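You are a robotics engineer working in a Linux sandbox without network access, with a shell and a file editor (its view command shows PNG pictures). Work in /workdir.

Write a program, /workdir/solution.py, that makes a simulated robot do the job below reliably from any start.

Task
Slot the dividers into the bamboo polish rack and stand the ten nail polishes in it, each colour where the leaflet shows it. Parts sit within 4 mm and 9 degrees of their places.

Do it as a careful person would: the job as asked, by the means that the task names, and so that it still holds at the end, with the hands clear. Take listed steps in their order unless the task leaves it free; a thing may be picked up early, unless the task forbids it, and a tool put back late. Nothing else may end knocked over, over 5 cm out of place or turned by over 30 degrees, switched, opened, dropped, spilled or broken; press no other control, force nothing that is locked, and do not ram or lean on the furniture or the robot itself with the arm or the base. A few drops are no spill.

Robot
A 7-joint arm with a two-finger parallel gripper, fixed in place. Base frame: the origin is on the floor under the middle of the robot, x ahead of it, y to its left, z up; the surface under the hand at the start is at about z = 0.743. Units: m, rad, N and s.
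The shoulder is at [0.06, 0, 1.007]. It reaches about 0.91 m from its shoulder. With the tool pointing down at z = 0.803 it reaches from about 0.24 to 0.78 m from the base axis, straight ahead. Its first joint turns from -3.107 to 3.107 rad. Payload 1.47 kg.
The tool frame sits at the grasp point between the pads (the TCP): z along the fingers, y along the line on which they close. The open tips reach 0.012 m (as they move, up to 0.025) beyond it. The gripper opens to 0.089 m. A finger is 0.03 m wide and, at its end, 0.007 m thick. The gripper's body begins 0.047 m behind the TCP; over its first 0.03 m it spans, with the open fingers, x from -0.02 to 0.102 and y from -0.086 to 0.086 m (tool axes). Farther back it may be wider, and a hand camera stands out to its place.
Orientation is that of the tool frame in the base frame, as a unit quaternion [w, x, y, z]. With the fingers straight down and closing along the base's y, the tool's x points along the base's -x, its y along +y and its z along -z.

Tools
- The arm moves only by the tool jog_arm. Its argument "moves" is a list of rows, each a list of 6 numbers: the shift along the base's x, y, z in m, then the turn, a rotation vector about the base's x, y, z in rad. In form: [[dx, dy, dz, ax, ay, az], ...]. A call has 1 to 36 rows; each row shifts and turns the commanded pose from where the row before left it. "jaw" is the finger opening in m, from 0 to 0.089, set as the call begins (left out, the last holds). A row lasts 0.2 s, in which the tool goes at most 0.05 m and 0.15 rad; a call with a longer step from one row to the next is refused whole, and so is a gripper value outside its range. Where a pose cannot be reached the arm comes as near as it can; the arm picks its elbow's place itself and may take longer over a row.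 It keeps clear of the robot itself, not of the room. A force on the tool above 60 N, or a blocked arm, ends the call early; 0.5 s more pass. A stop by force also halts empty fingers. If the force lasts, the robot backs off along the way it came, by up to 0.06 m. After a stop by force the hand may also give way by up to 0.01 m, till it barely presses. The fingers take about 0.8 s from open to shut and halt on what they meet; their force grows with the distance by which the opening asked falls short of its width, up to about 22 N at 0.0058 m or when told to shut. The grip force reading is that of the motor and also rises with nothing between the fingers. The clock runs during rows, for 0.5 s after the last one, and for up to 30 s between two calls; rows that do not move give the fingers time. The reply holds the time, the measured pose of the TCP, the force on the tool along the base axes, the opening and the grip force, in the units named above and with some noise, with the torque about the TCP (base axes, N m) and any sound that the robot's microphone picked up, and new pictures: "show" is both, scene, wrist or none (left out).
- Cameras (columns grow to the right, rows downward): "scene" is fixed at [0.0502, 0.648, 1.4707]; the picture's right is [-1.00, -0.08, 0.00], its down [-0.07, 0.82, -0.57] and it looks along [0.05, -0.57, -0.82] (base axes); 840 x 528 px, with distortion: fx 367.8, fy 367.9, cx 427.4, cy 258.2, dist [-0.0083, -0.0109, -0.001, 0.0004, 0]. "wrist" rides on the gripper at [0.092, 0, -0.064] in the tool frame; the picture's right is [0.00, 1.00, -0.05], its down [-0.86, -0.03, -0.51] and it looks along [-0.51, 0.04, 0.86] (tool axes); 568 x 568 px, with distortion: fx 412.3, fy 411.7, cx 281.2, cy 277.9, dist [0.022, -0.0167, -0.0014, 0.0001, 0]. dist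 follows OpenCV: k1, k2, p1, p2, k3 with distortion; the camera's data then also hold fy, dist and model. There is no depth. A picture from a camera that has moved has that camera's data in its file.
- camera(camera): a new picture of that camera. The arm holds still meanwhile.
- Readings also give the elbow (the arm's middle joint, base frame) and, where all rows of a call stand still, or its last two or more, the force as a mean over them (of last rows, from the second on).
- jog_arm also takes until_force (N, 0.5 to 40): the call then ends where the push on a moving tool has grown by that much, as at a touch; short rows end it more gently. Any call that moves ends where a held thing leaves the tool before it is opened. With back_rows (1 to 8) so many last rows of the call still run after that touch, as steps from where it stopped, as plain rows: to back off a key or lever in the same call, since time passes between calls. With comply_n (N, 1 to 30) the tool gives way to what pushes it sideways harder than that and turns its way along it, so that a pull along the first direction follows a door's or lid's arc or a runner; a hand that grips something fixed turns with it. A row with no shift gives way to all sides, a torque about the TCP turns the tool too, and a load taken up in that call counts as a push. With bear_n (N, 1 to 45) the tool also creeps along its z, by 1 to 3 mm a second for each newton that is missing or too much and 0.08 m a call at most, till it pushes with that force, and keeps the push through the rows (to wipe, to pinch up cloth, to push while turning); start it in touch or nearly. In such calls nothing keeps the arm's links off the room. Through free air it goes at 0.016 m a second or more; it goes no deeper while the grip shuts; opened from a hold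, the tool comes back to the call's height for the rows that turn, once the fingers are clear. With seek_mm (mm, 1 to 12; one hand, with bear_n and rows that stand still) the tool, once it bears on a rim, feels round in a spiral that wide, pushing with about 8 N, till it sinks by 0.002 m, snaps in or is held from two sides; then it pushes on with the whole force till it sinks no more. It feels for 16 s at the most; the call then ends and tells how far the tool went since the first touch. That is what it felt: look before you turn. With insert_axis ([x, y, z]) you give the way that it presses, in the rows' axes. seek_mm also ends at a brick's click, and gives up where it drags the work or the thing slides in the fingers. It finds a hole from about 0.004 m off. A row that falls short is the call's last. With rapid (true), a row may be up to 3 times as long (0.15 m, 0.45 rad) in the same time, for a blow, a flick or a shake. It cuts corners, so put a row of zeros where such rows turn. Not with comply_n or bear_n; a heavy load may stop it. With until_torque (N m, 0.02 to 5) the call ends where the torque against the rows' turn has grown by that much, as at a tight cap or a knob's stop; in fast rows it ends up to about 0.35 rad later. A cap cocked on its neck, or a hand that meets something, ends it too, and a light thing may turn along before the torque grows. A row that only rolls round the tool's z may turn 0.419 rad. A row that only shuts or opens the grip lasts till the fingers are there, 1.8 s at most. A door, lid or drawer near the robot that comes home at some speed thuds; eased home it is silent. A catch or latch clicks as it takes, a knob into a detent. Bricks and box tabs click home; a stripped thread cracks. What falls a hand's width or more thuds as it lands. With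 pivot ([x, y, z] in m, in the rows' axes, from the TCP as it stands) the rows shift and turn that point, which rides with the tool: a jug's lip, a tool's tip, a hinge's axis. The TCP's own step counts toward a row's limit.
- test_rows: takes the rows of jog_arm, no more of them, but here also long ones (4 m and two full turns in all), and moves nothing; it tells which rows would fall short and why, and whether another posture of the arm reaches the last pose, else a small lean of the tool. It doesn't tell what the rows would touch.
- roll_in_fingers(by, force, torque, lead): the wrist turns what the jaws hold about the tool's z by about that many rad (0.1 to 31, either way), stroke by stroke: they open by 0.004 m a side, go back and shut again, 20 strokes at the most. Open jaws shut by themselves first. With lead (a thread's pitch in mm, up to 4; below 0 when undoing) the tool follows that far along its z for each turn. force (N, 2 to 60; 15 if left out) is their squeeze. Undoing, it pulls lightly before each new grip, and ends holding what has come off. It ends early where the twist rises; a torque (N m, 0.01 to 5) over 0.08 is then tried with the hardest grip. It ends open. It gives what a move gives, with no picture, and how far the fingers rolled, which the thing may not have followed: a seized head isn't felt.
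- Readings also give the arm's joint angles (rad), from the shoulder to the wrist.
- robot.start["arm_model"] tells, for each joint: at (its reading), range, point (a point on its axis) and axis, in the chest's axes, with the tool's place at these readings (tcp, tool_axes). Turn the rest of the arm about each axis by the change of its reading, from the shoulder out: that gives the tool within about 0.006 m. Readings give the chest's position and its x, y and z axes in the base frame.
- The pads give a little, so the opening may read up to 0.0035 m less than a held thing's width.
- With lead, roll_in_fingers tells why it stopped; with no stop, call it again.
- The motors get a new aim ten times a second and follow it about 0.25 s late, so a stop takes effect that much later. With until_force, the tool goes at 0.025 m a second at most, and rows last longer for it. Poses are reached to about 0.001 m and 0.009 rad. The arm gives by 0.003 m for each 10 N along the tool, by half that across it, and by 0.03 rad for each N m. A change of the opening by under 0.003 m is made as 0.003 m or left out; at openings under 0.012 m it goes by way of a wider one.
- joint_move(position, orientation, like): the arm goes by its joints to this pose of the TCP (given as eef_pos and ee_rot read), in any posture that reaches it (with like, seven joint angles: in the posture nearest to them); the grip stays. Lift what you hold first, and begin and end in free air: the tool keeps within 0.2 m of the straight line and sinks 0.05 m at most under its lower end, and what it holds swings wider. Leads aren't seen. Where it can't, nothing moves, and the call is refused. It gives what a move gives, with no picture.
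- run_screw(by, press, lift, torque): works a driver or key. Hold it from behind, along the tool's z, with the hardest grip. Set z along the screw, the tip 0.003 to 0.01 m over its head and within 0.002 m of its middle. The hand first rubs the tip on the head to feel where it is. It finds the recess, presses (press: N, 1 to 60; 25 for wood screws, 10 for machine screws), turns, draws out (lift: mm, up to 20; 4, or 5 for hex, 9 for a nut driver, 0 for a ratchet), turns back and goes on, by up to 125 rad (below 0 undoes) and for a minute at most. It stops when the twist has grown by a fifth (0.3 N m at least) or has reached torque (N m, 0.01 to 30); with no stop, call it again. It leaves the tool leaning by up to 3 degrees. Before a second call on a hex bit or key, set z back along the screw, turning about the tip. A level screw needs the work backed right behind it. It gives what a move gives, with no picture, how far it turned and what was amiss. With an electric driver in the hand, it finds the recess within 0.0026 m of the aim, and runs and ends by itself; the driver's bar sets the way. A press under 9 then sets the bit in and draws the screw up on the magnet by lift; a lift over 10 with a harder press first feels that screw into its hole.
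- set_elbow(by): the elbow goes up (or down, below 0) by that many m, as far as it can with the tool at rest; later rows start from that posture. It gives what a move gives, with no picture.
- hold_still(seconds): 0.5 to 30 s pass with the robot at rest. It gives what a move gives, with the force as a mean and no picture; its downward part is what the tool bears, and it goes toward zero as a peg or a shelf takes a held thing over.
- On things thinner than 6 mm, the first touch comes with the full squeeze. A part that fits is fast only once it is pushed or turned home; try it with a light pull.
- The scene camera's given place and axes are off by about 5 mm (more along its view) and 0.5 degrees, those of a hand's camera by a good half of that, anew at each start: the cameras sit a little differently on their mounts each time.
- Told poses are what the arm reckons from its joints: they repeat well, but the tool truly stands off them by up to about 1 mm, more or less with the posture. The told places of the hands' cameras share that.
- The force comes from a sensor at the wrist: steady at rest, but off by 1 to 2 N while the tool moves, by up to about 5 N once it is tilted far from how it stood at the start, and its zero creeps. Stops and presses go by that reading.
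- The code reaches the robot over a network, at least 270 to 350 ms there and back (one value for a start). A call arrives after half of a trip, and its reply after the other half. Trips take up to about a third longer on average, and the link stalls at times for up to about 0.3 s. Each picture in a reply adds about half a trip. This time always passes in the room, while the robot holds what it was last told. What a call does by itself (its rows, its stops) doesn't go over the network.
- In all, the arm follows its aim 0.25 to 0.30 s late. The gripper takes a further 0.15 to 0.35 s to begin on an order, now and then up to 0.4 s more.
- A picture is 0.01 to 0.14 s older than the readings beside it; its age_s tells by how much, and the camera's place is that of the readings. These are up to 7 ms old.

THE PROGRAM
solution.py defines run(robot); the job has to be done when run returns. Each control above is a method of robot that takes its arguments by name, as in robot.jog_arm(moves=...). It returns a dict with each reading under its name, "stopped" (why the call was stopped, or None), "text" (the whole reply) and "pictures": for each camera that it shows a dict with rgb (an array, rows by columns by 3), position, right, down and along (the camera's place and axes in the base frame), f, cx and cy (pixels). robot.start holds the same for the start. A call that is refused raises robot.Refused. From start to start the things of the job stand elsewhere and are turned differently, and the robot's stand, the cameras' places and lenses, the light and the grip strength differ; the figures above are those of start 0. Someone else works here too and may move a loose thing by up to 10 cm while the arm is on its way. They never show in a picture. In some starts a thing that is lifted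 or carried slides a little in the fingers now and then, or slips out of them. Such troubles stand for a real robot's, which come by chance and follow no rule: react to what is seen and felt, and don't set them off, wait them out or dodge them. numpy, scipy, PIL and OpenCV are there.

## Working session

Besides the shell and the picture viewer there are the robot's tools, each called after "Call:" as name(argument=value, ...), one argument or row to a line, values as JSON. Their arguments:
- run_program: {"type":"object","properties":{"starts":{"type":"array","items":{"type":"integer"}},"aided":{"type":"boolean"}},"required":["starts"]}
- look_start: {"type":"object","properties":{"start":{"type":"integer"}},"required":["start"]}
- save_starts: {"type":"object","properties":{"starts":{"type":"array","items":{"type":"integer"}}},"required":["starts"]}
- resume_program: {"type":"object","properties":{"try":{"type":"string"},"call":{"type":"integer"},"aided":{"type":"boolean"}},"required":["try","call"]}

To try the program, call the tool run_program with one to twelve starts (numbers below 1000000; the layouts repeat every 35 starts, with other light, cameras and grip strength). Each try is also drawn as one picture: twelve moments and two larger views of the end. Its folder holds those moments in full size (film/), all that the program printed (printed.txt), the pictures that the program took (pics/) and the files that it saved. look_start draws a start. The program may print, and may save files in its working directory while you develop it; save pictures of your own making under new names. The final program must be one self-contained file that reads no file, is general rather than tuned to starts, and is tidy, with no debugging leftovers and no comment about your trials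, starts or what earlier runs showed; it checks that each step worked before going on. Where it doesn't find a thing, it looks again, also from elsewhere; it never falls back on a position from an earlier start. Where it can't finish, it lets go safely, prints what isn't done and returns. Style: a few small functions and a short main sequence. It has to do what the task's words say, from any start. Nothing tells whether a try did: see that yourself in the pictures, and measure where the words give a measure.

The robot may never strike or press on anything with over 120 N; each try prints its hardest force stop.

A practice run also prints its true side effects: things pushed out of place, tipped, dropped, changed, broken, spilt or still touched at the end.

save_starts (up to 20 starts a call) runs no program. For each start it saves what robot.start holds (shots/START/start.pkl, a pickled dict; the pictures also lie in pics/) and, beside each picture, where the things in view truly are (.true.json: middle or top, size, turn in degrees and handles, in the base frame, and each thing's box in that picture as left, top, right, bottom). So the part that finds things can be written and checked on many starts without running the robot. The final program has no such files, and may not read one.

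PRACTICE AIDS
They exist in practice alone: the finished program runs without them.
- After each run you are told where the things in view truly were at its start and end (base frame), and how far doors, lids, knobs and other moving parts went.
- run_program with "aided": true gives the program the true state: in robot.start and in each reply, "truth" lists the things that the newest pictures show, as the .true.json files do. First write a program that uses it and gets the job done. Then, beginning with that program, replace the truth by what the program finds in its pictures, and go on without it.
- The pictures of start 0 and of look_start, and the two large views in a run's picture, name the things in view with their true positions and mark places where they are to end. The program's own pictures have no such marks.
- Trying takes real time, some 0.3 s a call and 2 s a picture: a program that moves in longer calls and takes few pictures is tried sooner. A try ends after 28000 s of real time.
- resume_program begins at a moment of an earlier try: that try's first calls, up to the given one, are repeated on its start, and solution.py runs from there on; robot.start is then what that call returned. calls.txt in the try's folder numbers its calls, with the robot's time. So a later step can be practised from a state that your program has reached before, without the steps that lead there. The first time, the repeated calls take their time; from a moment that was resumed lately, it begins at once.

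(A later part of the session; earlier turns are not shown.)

View /workdir/tmp/ov0.jpg

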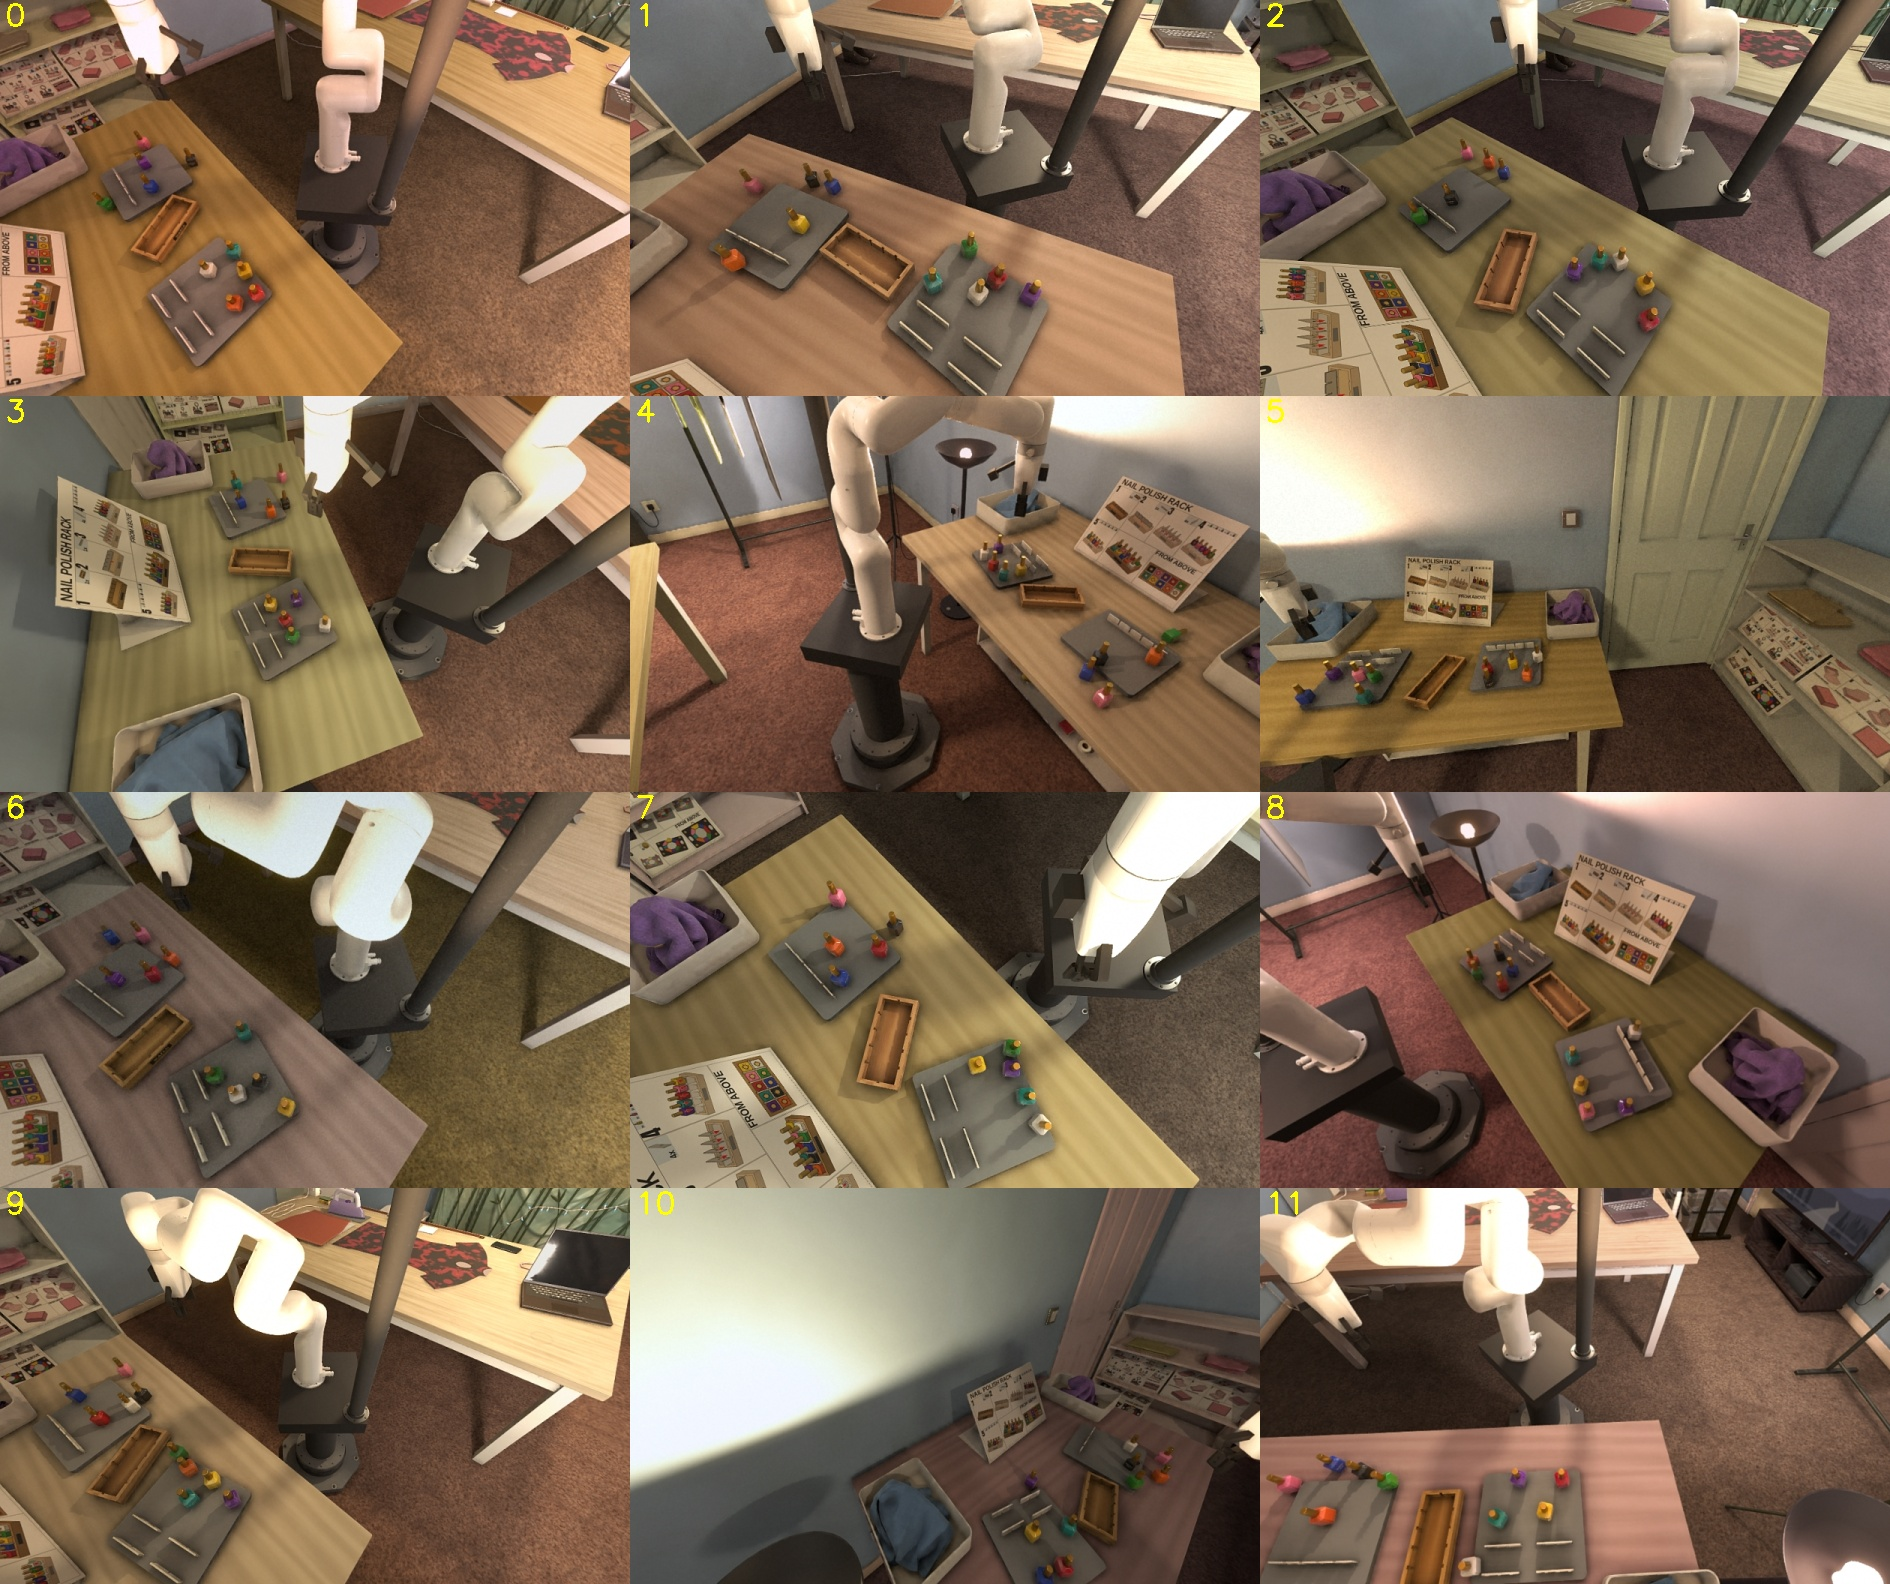

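```bash
cd /workdir; cat > tmp/ov2.py <<'E'
import pickle, json, cv2, numpy as np
ims=[]
COL=dict(red=(0,0,255),orange=(0,128,255),yellow=(0,220,255),green=(0,170,0),teal=(170,170,0),blue=(255,0,0),purple=(200,0,140),pink=(180,130,255),white=(200,200,200),black=(0,0,0))
for s in range(36):
    im=np.full((330,300,3),255,np.uint8)
    if s<35:
        d=pickle.load(open(f'shots/{s}/start.pkl','rb'))
        T=json.load(open(f'shots/{s}/pics/000_scene.true.json'))['things']
        r=T[0]['centre']; a=np.arctan2(r[1],r[0]-0.06)
        R=np.array([[np.cos(a),np.sin(a)],[-np.sin(a),np.cos(a)]])
        def px(p):
            q=R@(np.array(p[:2])-[0.06,0]); return (int(150-q[1]*330),int(325-q[0]*330))
        cv2.circle(im,px([0.06,0]),int(0.72*330),(180,180,180))
        cv2.line(im,px([0.06,0]),px([0.3,0]),(0,0,255))
        for t in T:
            if t['tilt']: print(s,t)
            c=np.array(t['centre'][:2]);y=np.radians(t['yaw']);u=np.array([np.cos(y),np.sin(y)]);v=np.array([-u[1],u[0]])
            P=[px(c+u*i*t['size'][0]/2+v*j*t['size'][1]/2) for i,j in((1,1),(1,-1),(-1,-1),(-1,1))]
            col=COL.get(t['name'].split()[0],(50,100,150))
            cv2.fillPoly(im,[np.array(P)],col)
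            if t['tilt']: cv2.circle(im,px(c),14,(0,0,255))
        cv2.circle(im,px(d['eef_pos']),4,(255,0,255))
        cv2.circle(im,px(d['pictures']['scene']['position']),4,(255,200,0),-1)
        cv2.putText(im,str(s),(5,25),0,1,(0,0,0),2)
        print(s,'eef',d['eef_pos'],d['ee_rot'],d['joint angles'],'maxr',round(max(np.hypot(t['centre'][0]-.06,t['centre'][1]) for t in T),3))
    cv2.rectangle(im,(0,0),(299,329),(0,0,0))
    ims.append(im)
cv2.imwrite('tmp/lay.png',np.vstack([np.hstack(ims[i*6:i*6+6]) for i in range(6)]))
E
python3 tmp/ov2.py
```

```text
0 eef [0.4525, 0.0982, 1.0848] [0.0, 0.0, 1.0, 0.0] [1.627, -0.632, -1.002, 1.932, -0.522, 1.583, -2.423] maxr 0.728
1 eef [0.4973, -0.013, 0.9905] [0.0, 0.0, 1.0, 0.0] [1.655, -0.937, -1.229, 2.035, -0.862, 1.548, -2.489] maxr 0.732
2 eef [0.4608, 0.0428, 1.0397] [0.0, 0.001, 1.0, 0.001] [1.559, -0.761, -1.058, 2.053, -0.644, 1.532, -2.464] maxr 0.739
3 eef [0.3966, 0.2609, 1.0841] [-0.002, 0.001, 1.0, 0.0] [0.675, -0.176, -0.016, 1.895, 0.0, 1.426, -2.48] maxr 0.825
4 {'name': 'green nail polish', 'centre': [0.91, 0.158, 0.759], 'size': [0.03, 0.03, 0.075], 'yaw': 35.0, 'tilt': 90, 'foot_top_z': [0.744, 0.774], 'box': [708, 309, 744, 330]}
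4 eef [0.4171, 0.3112, 1.03] [0.001, 0.0, 1.0, 0.0] [0.712, -0.019, 0.005, 1.881, -0.002, 1.278, -2.423] maxr 0.865
5 eef [0.2512, 0.4706, 0.9897] [0.0, 0.0, 1.0, 0.0] [1.175, 0.112, 0.01, 1.841, -0.002, 1.189, -1.957] maxr 0.72
6 {'name': 'blue nail polish', 'centre': [0.83, -0.197, 0.756], 'size': [0.032, 0.032, 0.081], 'yaw': -143.0, 'tilt': 90, 'foot_top_z': [0.74, 0.772], 'box': [135, 178, 161, 205]}
6 eef [0.4601, -0.05, 1.0243] [-0.001, 0.0, 1.0, 0.0] [-1.635, -0.845, 1.086, 2.08, 0.721, 1.553, 2.388] maxr 0.795
7 eef [0.2398, 0.2747, 1.0653] [-0.001, 0.001, 1.0, -0.001] [0.993, -0.511, 0.0, 2.236, 0.0, 1.419, -2.147] maxr 0.718
8 eef [0.4725, 0.2487, 0.9851] [0.001, -0.001, 1.0, -0.001] [0.389, 0.028, 0.155, 1.957, -0.007, 1.155, -2.595] maxr 0.825
9 eef [0.4548, -0.088, 0.995] [0.0, 0.0, 1.0, 0.0] [-1.74, -0.881, 1.133, 2.145, 0.777, 1.499, 2.267] maxr 0.788
10 eef [0.3815, 0.1001, 1.1027] [0.0, 0.001, 1.0, 0.0] [1.257, -0.651, -0.646, 2.08, -0.374, 1.604, -2.438] maxr 0.692
11 eef [0.4525, -0.0988, 0.9939] [0.0, -0.001, 1.0, 0.0] [-1.768, -0.878, 1.134, 2.147, 0.775, 1.497, 2.239] maxr 0.788
12 {'name': 'purple nail polish', 'centre': [0.483, 0.265, 0.751], 'size': [0.031, 0.031, 0.077], 'yaw': -26.0, 'tilt': 90, 'foot_top_z': [0.736, 0.766], 'box': [304, 277, 337, 298]}
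12 eef [0.4449, -0.1292, 0.9851] [0.001, 0.0, 1.0, -0.001] [-1.829, -0.853, 1.152, 2.166, 0.766, 1.454, 2.178] maxr 0.802
13 eef [0.3599, 0.1551, 1.087] [0.001, 0.0, 1.0, 0.0] [0.993, -0.524, -0.382, 2.143, -0.188, 1.489, -2.468] maxr 0.654
14 eef [0.2041, 0.3784, 0.9879] [0.0, 0.0, 1.0, 0.0] [1.223, -0.229, -0.016, 2.22, -0.003, 1.15, -1.93] maxr 0.684
15 eef [0.3914, -0.0033, 1.0917] [0.001, 0.001, 1.0, 0.0] [1.421, -0.99, -0.801, 2.086, -0.667, 1.808, -2.419] maxr 0.675
16 eef [0.3899, -0.036, 1.0936] [0.0, 0.0, 1.0, 0.0] [-1.408, -0.881, 0.78, 2.093, 0.583, 1.73, 2.398] maxr 0.845
17 eef [0.2029, 0.3738, 1.0389] [0.0, 0.0, 1.0, 0.0] [1.223, -0.267, -0.016, 2.11, -0.005, 1.297, -1.932] maxr 0.68
18 {'name': 'green nail polish', 'centre': [0.817, 0.27, 0.746], 'size': [0.03, 0.03, 0.075], 'yaw': -141.0, 'tilt': 90, 'foot_top_z': [0.731, 0.76], 'box': [422, 263, 450, 278]}
18 eef [0.475, -0.2438, 0.9744] [0.0, 0.0, 1.0, 0.001] [-0.295, 0.037, -0.241, 1.977, 0.01, 1.129, 2.602] maxr 0.804
19 eef [0.3079, 0.397, 1.046] [0.0, 0.001, 1.0, 0.0] [1.005, -0.038, 0.007, 1.859, 0.0, 1.321, -2.128] maxr 0.749
20 eef [0.4402, -0.1415, 1.0596] [0.0, 0.001, 1.0, 0.0] [-0.782, -0.271, 0.37, 2.035, 0.099, 1.36, 2.7] maxr 0.73
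21 eef [0.189, 0.321, 0.9962] [0.0, 0.0, 1.0, 0.0] [1.206, -0.44, -0.014, 2.381, -0.007, 1.201, -1.946] maxr 0.75
22 eef [0.2694, 0.26, 0.9847] [0.002, -0.001, 1.0, 0.0] [0.89, -0.48, 0.003, 2.443, -0.002, 1.176, -2.25] maxr 0.755
23 eef [0.4213, 0.3282, 1.0098] [0.0, 0.0, 1.0, 0.0] [0.695, 0.037, 0.044, 1.874, -0.002, 1.23, -2.403] maxr 0.677
24 eef [0.3715, 0.023, 1.0991] [-0.001, 0.0, 1.0, 0.001] [1.374, -0.944, -0.73, 2.117, -0.585, 1.784, -2.389] maxr 0.782
25 {'name': 'blue nail polish', 'centre': [0.817, -0.033, 0.763], 'size': [0.032, 0.032, 0.082], 'yaw': 61.0, 'tilt': 90, 'foot_top_z': [0.746, 0.779], 'box': [466, 190, 482, 210]}
25 eef [0.2457, 0.3014, 1.076] [0.0, 0.0, 1.0, 0.0] [1.018, -0.421, 0.002, 2.136, 0.0, 1.426, -2.122] maxr 0.758
26 eef [0.3636, 0.1704, 1.0499] [0.001, 0.0, 1.0, 0.0] [1.025, -0.496, -0.407, 2.229, -0.194, 1.377, -2.44] maxr 0.746
27 {'name': 'pink nail polish', 'centre': [0.688, -0.044, 0.751], 'size': [0.032, 0.032, 0.081], 'yaw': 43.0, 'tilt': 90, 'foot_top_z': [0.735, 0.767], 'box': [304, 136, 336, 161]}
27 {'name': 'white nail polish', 'centre': [0.251, 0.416, 0.751], 'size': [0.032, 0.032, 0.081], 'yaw': 95.0, 'tilt': 90, 'foot_top_z': [0.735, 0.767], 'box': [486, 305, 527, 324]}
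27 eef [0.3457, 0.345, 1.0448] [0.0, 0.001, 1.0, 0.0] [0.862, -0.105, 0.017, 1.934, 0.002, 1.314, -2.262] maxr 0.776
28 eef [0.4609, 0.0394, 0.9949] [-0.001, 0.001, 1.0, 0.0] [1.552, -0.791, -1.122, 2.159, -0.702, 1.436, -2.447] maxr 0.675
29 eef [0.2519, -0.3193, 1.058] [0.0, 0.0, 1.0, 0.0] [-0.963, -0.363, -0.054, 2.14, -0.019, 1.363, 2.129] maxr 0.734
30 eef [0.3958, 0.3483, 1.0109] [0.0, 0.0, 1.0, 0.0] [0.756, 0.023, 0.049, 1.888, -0.002, 1.23, -2.335] maxr 0.654
31 {'name': 'teal nail polish', 'centre': [0.456, 0.173, 0.757], 'size': [0.03, 0.03, 0.076], 'yaw': 147.0, 'tilt': 90, 'foot_top_z': [0.742, 0.773], 'box': [398, 285, 431, 314]}
31 {'name': 'green nail polish', 'centre': [0.554, -0.064, 0.757], 'size': [0.03, 0.03, 0.076], 'yaw': -124.0, 'tilt': 90, 'foot_top_z': [0.742, 0.773], 'box': [375, 205, 401, 228]}
31 {'name': 'black nail polish', 'centre': [0.611, -0.088, 0.757], 'size': [0.03, 0.03, 0.076], 'yaw': -40.0, 'tilt': 90, 'foot_top_z': [0.742, 0.773], 'box': [354, 197, 383, 219]}
31 {'name': 'white nail polish', 'centre': [0.594, 0.377, 0.757], 'size': [0.03, 0.03, 0.076], 'yaw': -178.0, 'tilt': 90, 'foot_top_z': [0.742, 0.773], 'box': [291, 379, 340, 403]}
31 eef [0.4539, 0.0921, 1.0695] [0.0, 0.001, 1.0, 0.001] [1.625, -0.665, -1.018, 1.976, -0.552, 1.557, -2.414] maxr 0.754
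32 {'name': 'blue nail polish', 'centre': [0.629, -0.025, 0.752], 'size': [0.033, 0.033, 0.083], 'yaw': 128.0, 'tilt': 90, 'foot_top_z': [0.729, 0.776], 'box': [643, 168, 694, 206]}
32 eef [0.386, 0.3577, 0.9897] [0.0, -0.001, 1.0, 0.0] [0.794, 0.031, 0.038, 1.937, -0.002, 1.171, -2.309] maxr 0.774
33 {'name': 'pink nail polish', 'centre': [0.673, -0.064, 0.749], 'size': [0.029, 0.029, 0.072], 'yaw': 19.0, 'tilt': 90, 'foot_top_z': [0.735, 0.764], 'box': [506, 352, 539, 374]}
33 eef [0.4392, 0.2832, 1.0072] [0.0, 0.0, 1.0, 0.0] [0.627, -0.01, 0.014, 1.937, 0.0, 1.215, -2.501] maxr 0.777
34 {'name': 'pink nail polish', 'centre': [0.792, -0.052, 0.756], 'size': [0.029, 0.029, 0.073], 'yaw': 149.0, 'tilt': 90, 'foot_top_z': [0.742, 0.77], 'box': [98, 125, 138, 149]}
34 {'name': 'teal nail polish', 'centre': [0.324, 0.264, 0.756], 'size': [0.029, 0.029, 0.073], 'yaw': -55.0, 'tilt': 90, 'foot_top_z': [0.742, 0.77], 'box': [345, 248, 378, 283]}
34 {'name': 'white nail polish', 'centre': [0.167, 0.38, 0.759], 'size': [0.029, 0.029, 0.073], 'yaw': 127.0, 'tilt': 90, 'foot_top_z': [0.739, 0.78], 'box': [432, 301, 470, 338]}
34 eef [0.3511, 0.1367, 0.9948] [-0.001, -0.001, 1.0, 0.0] [1.162, -0.651, -0.586, 2.435, -0.356, 1.293, -2.363] maxr 0.734
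```

View /workdir/tmp/lay.png

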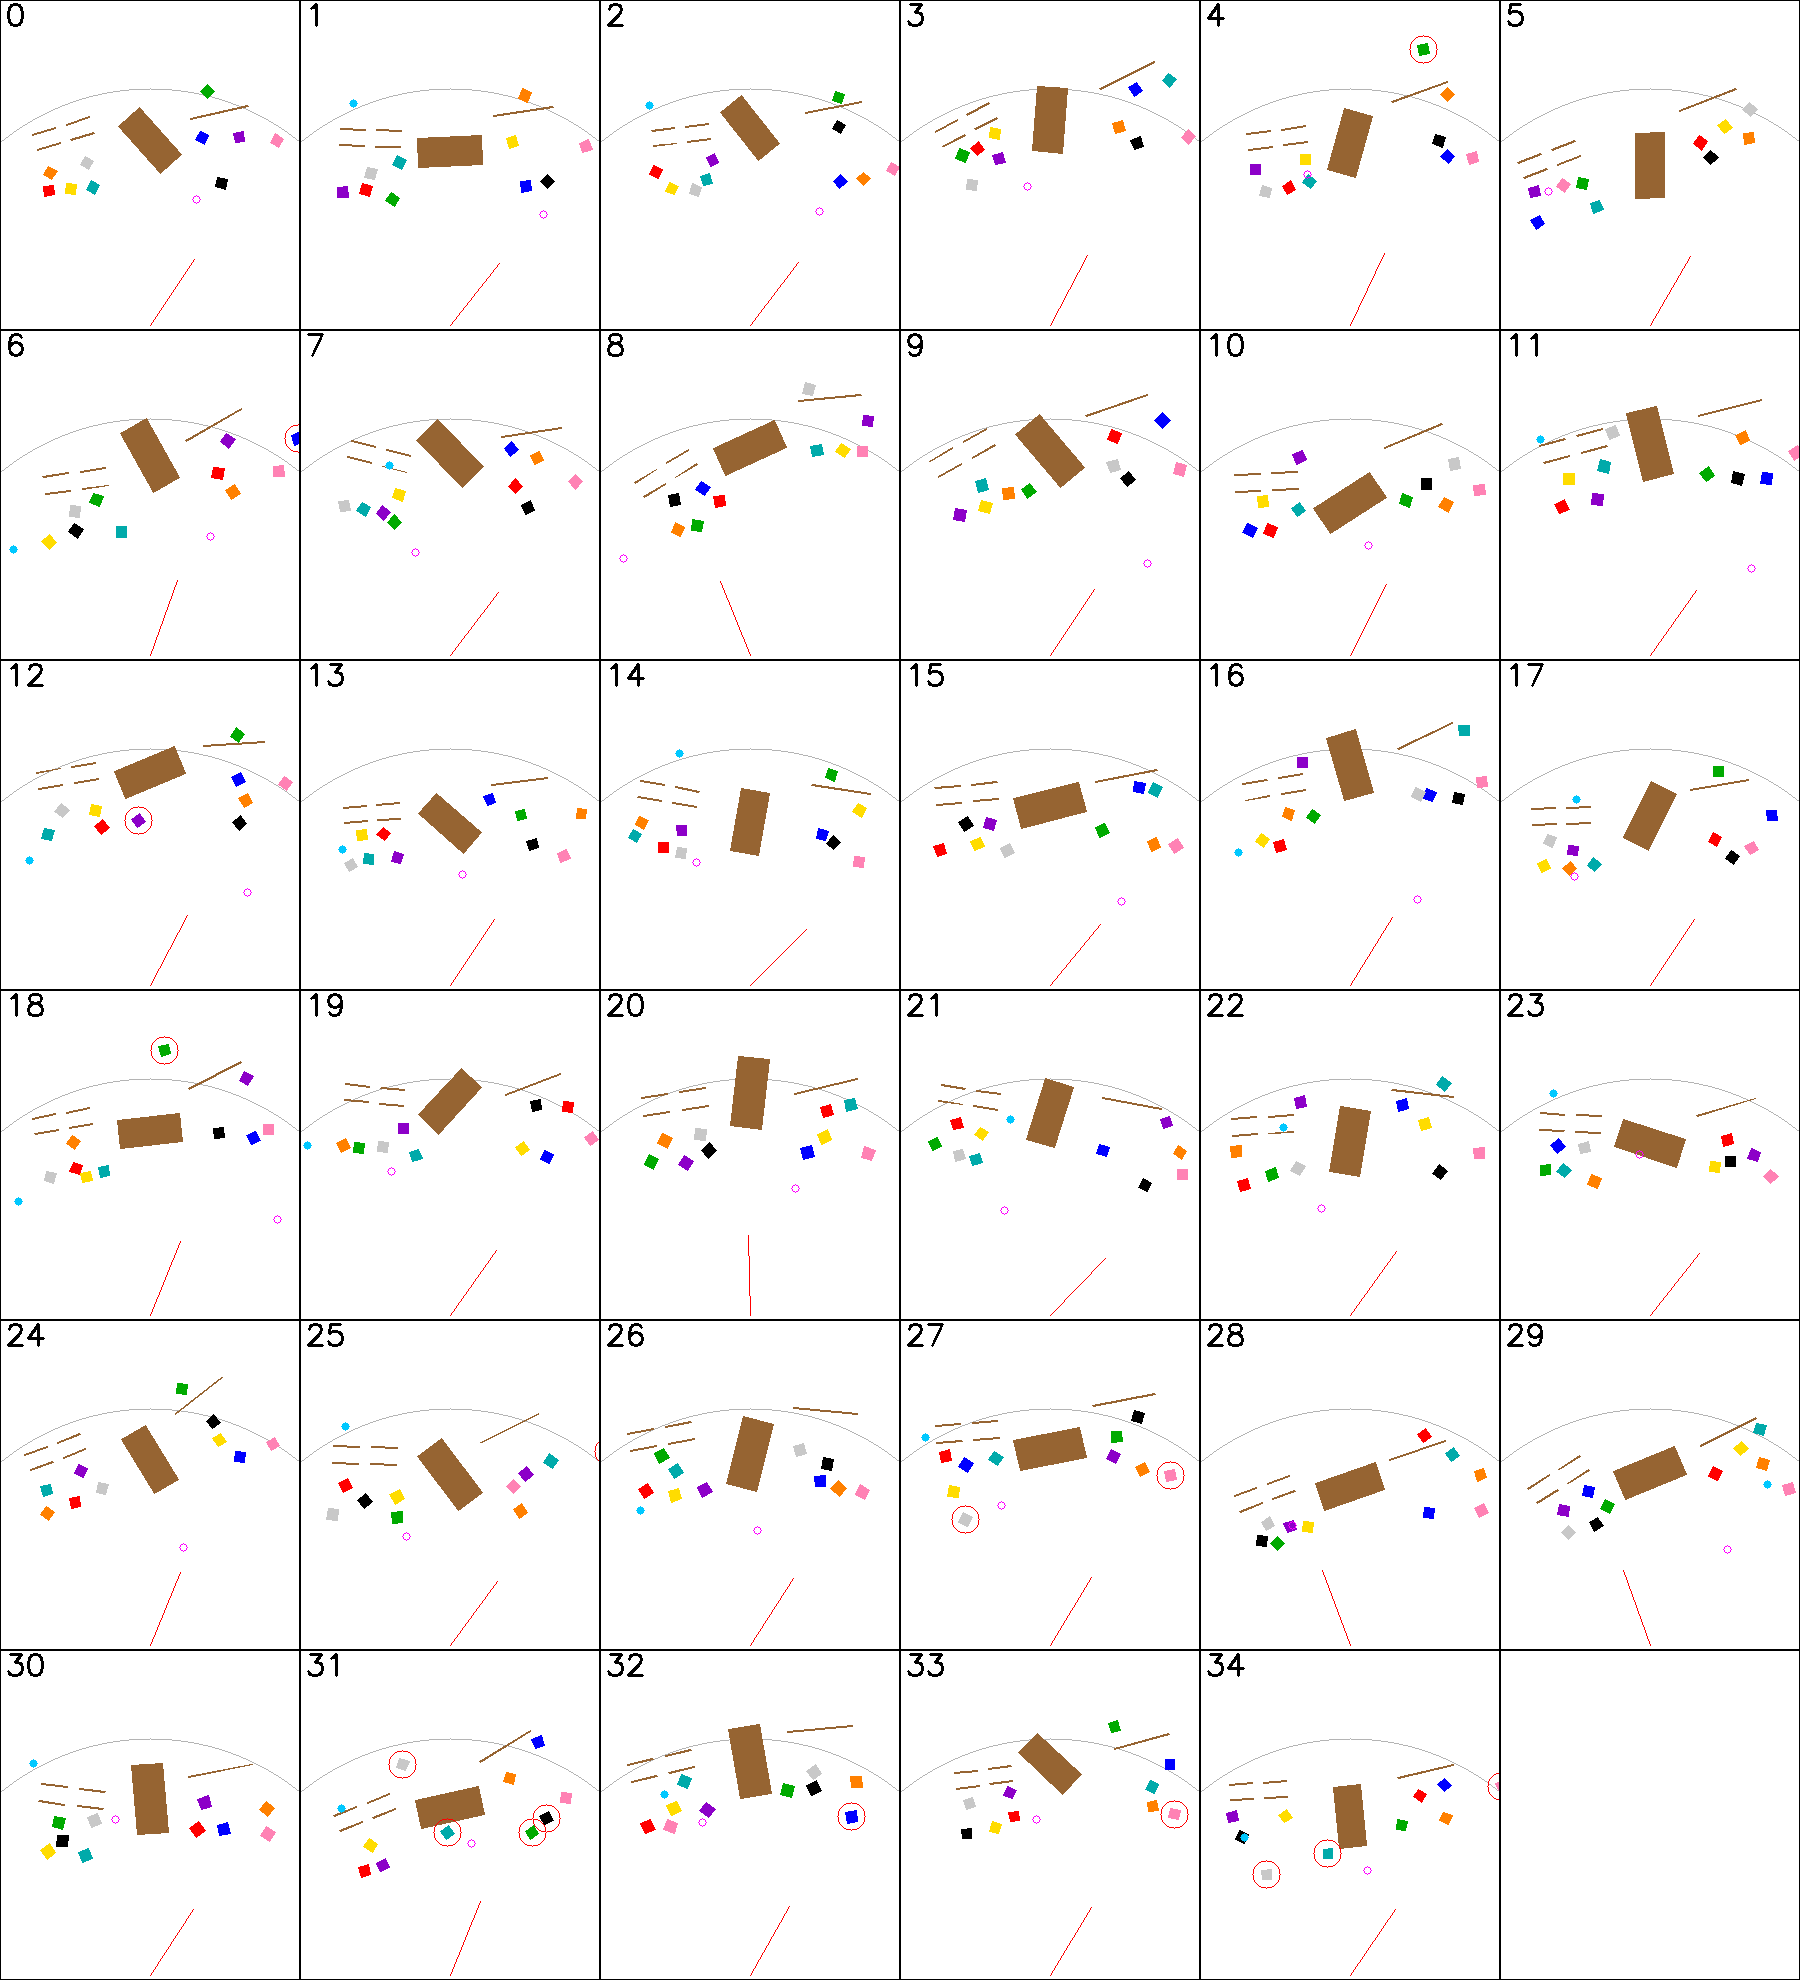

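```bash
cd /workdir; cat > solution.py <<'E'
import numpy as np, pickle, time
from scipy.spatial.transform import Rotation as Rot

def Rq(q): return Rot.from_quat([q[1],q[2],q[3],q[0]])
def rows_to(p0,R0,p1,R1,step=0.04,turn=0.14):
    d=np.array(p1)-p0; w=(R1*R0.inv()).as_rotvec()
    n=int(max(1,np.ceil(np.linalg.norm(d)/step),np.ceil(np.linalg.norm(w)/turn)))
    return [list(np.r_[d,w]/n)]*n
def tool(yaw,pitch):
    return Rot.from_euler('z',yaw)*Rot.from_euler('y',np.pi-pitch)
def run(robot):
    st=robot.start
    print([k for k in dir(robot) if not k.startswith('_')])
    print(st.keys())
    T=st['truth']
    print(T)
    things=T if isinstance(T,list) else T['things']
    cur=[np.array(st['eef_pos']),Rq(st['ee_rot'])]
    def go(p,R,show='wrist',**k):
        t=time.time()
        rows=rows_to(cur[0],cur[1],p,R)
        print(robot.test_rows(moves=rows))
        r=robot.jog_arm(moves=rows+[[0]*6],show=show,**k)
        print(time.time()-t,p,{k:v for k,v in r.items() if k not in('pictures','truth')})
        cur[:]=[np.array(p),R]
    def look(c,yaw,pitch,dist):
        R=tool(yaw,pitch)
        al=R.apply([-0.4,0,0.917])
        go(np.array(c)-al*dist-R.apply([0.092,0,-0.064]),R)
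    rack=things[0]['centre']
    look(rack,0.3,0,0.4)
    look(rack,0.3,0,0.22)
    look(rack,0.3,-0.4,0.2)
    look(rack,-0.22,0.4,0.2)
    look(rack,-1.8,0,0.22)
    look(rack,-3.36,0.1,0.2)
    look(rack,0.3,0,0.4)
    go([0.55,0.4,1.05],tool(0.6,0.5))
    go([0.62,0.48,1.0],tool(0.6,0.6),show='both')
    look(things[1]['centre'],0.1,0.3,0.25)
    look(things[1]['centre'],-0.75,0.0,0.22)
    look([0.39,0.545,0.77],0.85,0.3,0.24)
    look([0.28,0.44,0.79],0.85,0.3,0.24)
    look([0.28,0.44,0.79],0.85,-0.3,0.22)
    for r in (0.74,0.76,0.78,0.8,0.85):
        print(robot.test_rows(moves=rows_to(cur[0],cur[1],[0.06+r*np.cos(1),r*np.sin(1),0.8],tool(0.8,0)))['text'])
E
```

```text
(no output)
```

Call:
run_program(
  starts=[0],
  aided=true,
)

```text
start 0: the program ran to its end; ended at 45 s after 33 calls; force stops 0; side effects: none; picture: runs/004_start0/film.png
truly, at the start (base frame, m): bamboo polish rack middle [0.52, 0.317, 0.759], turned -103.0 degrees; long divider middle [0.709, 0.193, 0.764], turned 137.0 degrees; short divider middle [0.332, 0.559, 0.764], turned 142.0 degrees; short divider middle [0.362, 0.597, 0.764], turned 142.0 degrees; short divider middle [0.415, 0.493, 0.764], turned 142.0 degrees; short divider middle [0.445, 0.531, 0.764], turned 142.0 degrees; purple nail polish middle [0.682, 0.1, 0.795], turned -47.0 degrees; black nail polish middle [0.537, 0.065, 0.781], turned -158.0 degrees; pink nail polish middle [0.738, 0.0, 0.781], turned -88.0 degrees; blue nail polish middle [0.617, 0.192, 0.795], turned -173.0 degrees; teal nail polish middle [0.305, 0.379, 0.795], turned 3.0 degrees; red nail polish middle [0.221, 0.483, 0.795], turned -47.0 degrees; green nail polish middle [0.741, 0.257, 0.781], turned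 -101.0 degrees; orange nail polish middle [0.268, 0.51, 0.795], turned -177.0 degrees; yellow nail polish middle [0.263, 0.431, 0.795], turned 118.0 degrees; white nail polish middle [0.356, 0.436, 0.795], turned 4.0 degrees
truly, at the end (base frame, m): bamboo polish rack middle [0.52, 0.317, 0.759], turned -103.0 degrees; short divider middle [0.332, 0.559, 0.764], turned 142.0 degrees; short divider middle [0.362, 0.597, 0.764], turned 142.0 degrees; short divider middle [0.415, 0.493, 0.764], turned 142.0 degrees; short divider middle [0.445, 0.531, 0.764], turned 142.0 degrees; black nail polish middle [0.537, 0.065, 0.781], turned -158.0 degrees; blue nail polish middle [0.617, 0.192, 0.795], turned -173.0 degrees; teal nail polish middle [0.305, 0.379, 0.795], turned 3.0 degrees; red nail polish middle [0.221, 0.483, 0.795], turned -47.0 degrees; orange nail polish middle [0.268, 0.51, 0.795], turned -177.0 degrees; yellow nail polish middle [0.263, 0.431, 0.795], turned 118.0 degrees; white nail polish middle [0.356, 0.436, 0.795], turned 4.0 degrees; first polish tray middle [0.344, 0.489, 0.75], turned -38.0 degrees; second polish tray middle [0.666, 0.147, 0.75], turned -43.0 degrees; polish rack leaflet middle [0.778, 0.58, 0.876], turned -52.0 degrees
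yaw': -47.0, 'tilt': 0, 'foot_top_z': [0.757, 0.833]}, {'name': 'green nail polish', 'centre': [0.741, 0.257, 0.781], 'size': [0.03, 0.03, 0.076], 'yaw': -101.0, 'tilt': 0, 'foot_top_z': [0.743, 0.819]}, {'name': 'orange nail polish', 'centre': [0.268, 0.51, 0.795], 'size': [0.03, 0.03, 0.076], 'yaw': -177.0, 'tilt': 0, 'foot_top_z': [0.757, 0.833]}, {'name': 'yellow nail polish', 'centre': [0.263, 0.431, 0.795], 'size': [0.03, 0.03, 0.076], 'yaw': 118.0, 'tilt': 0, 'foot_top_z': [0.757, 0.833]}, {'name': 'white nail polish', 'centre': [0.356, 0.436, 0.795], 'size': [0.03, 0.03, 0.076], 'yaw': 4.0, 'tilt': 0, 'foot_top_z': [0.757, 0.833]}, {'name': 'first polish tray', 'centre': [0.344, 0.489, 0.75], 'size': [0.233, 0.223, 0.015], 'yaw': -38.0, 'tilt': 0, 'foot_top_z': [0.743, 0.757]}], 'pictures': {}}
1.6723566055297852 [0.30938661 0.47345174 0.92040597] {'stopped': None, 'text': "time_s: 43.1\neef_pos: [0.4291, 0.3812, 0.9264]\nee_rot: [-0.033, -0.363, 0.93, -0.051]\nft_force: [0.0, -0.2, -0.2]\nmoment: [0.03, 0.02, 0.0]\nfinger_gap: 0.0888\ngrip_force: 0.0\njoint angles: [1.731, 1.583, -2.014, 1.623, 1.428, 2.047, 2.445]\nelbow: [0.0599, 0.2969, 1.0258]\njoints allow a turn about the tool's z of: [0.524, -5.585]\nchest position: [0.0001, -0.0001, 1.0072]\nchest axes: [[1.0, 0.0, 0.0], [0.0, 1.0, 0.0], [0.0, 0.0, 1.0]]", 'time_s': 43.1, 'eef_pos': [0.4291, 0.3812, 0.9264], 'ee_rot': [-0.033, -0.363, 0.93, -0.051], 'ft_force': [0.0, -0.2, -0.2], 'moment': [0.03, 0.02, 0.0], 'finger_gap': 0.0888, 'grip_force': 0.0, 'joint angles': [1.731, 1.583, -2.014, 1.623, 1.428, 2.047, 2.445], 'elbow': [0.0599, 0.2969, 1.0258], "joints allow a turn about the tool's z of": [0.524, -5.585], 'chest position': [0.0001, -0.0001, 1.0072], 'chest axes': [[1.0, 0.0, 0.0], [0.0, 1.0, 0.0], [0.0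, 0.0, 1.0]]}
every row is in reach
every row is in reach
would fall short: row 7 (row 7: joint 7 at its end (1 is at the shoulder); short by 0.02 m and 0.017 rad; no clear posture reaches the last pose from here; it does with the tool turned by [0.506, -0.052, 0.087] rad about the base axes)
would fall short: row 7, 8 (row 7: joint 7 at its end (1 is at the shoulder); short by 0.013 m and 0.017 rad; no clear posture reaches the last pose from here; it does with the tool turned by [0.332, -0.401, 0.017] rad about the base axes)
would fall short: row 7, 8, 9 (row 7: joint 7 at its end (1 is at the shoulder); short by 0.04 m and 0.035 rad; no clear posture reaches the last pose from here)
```

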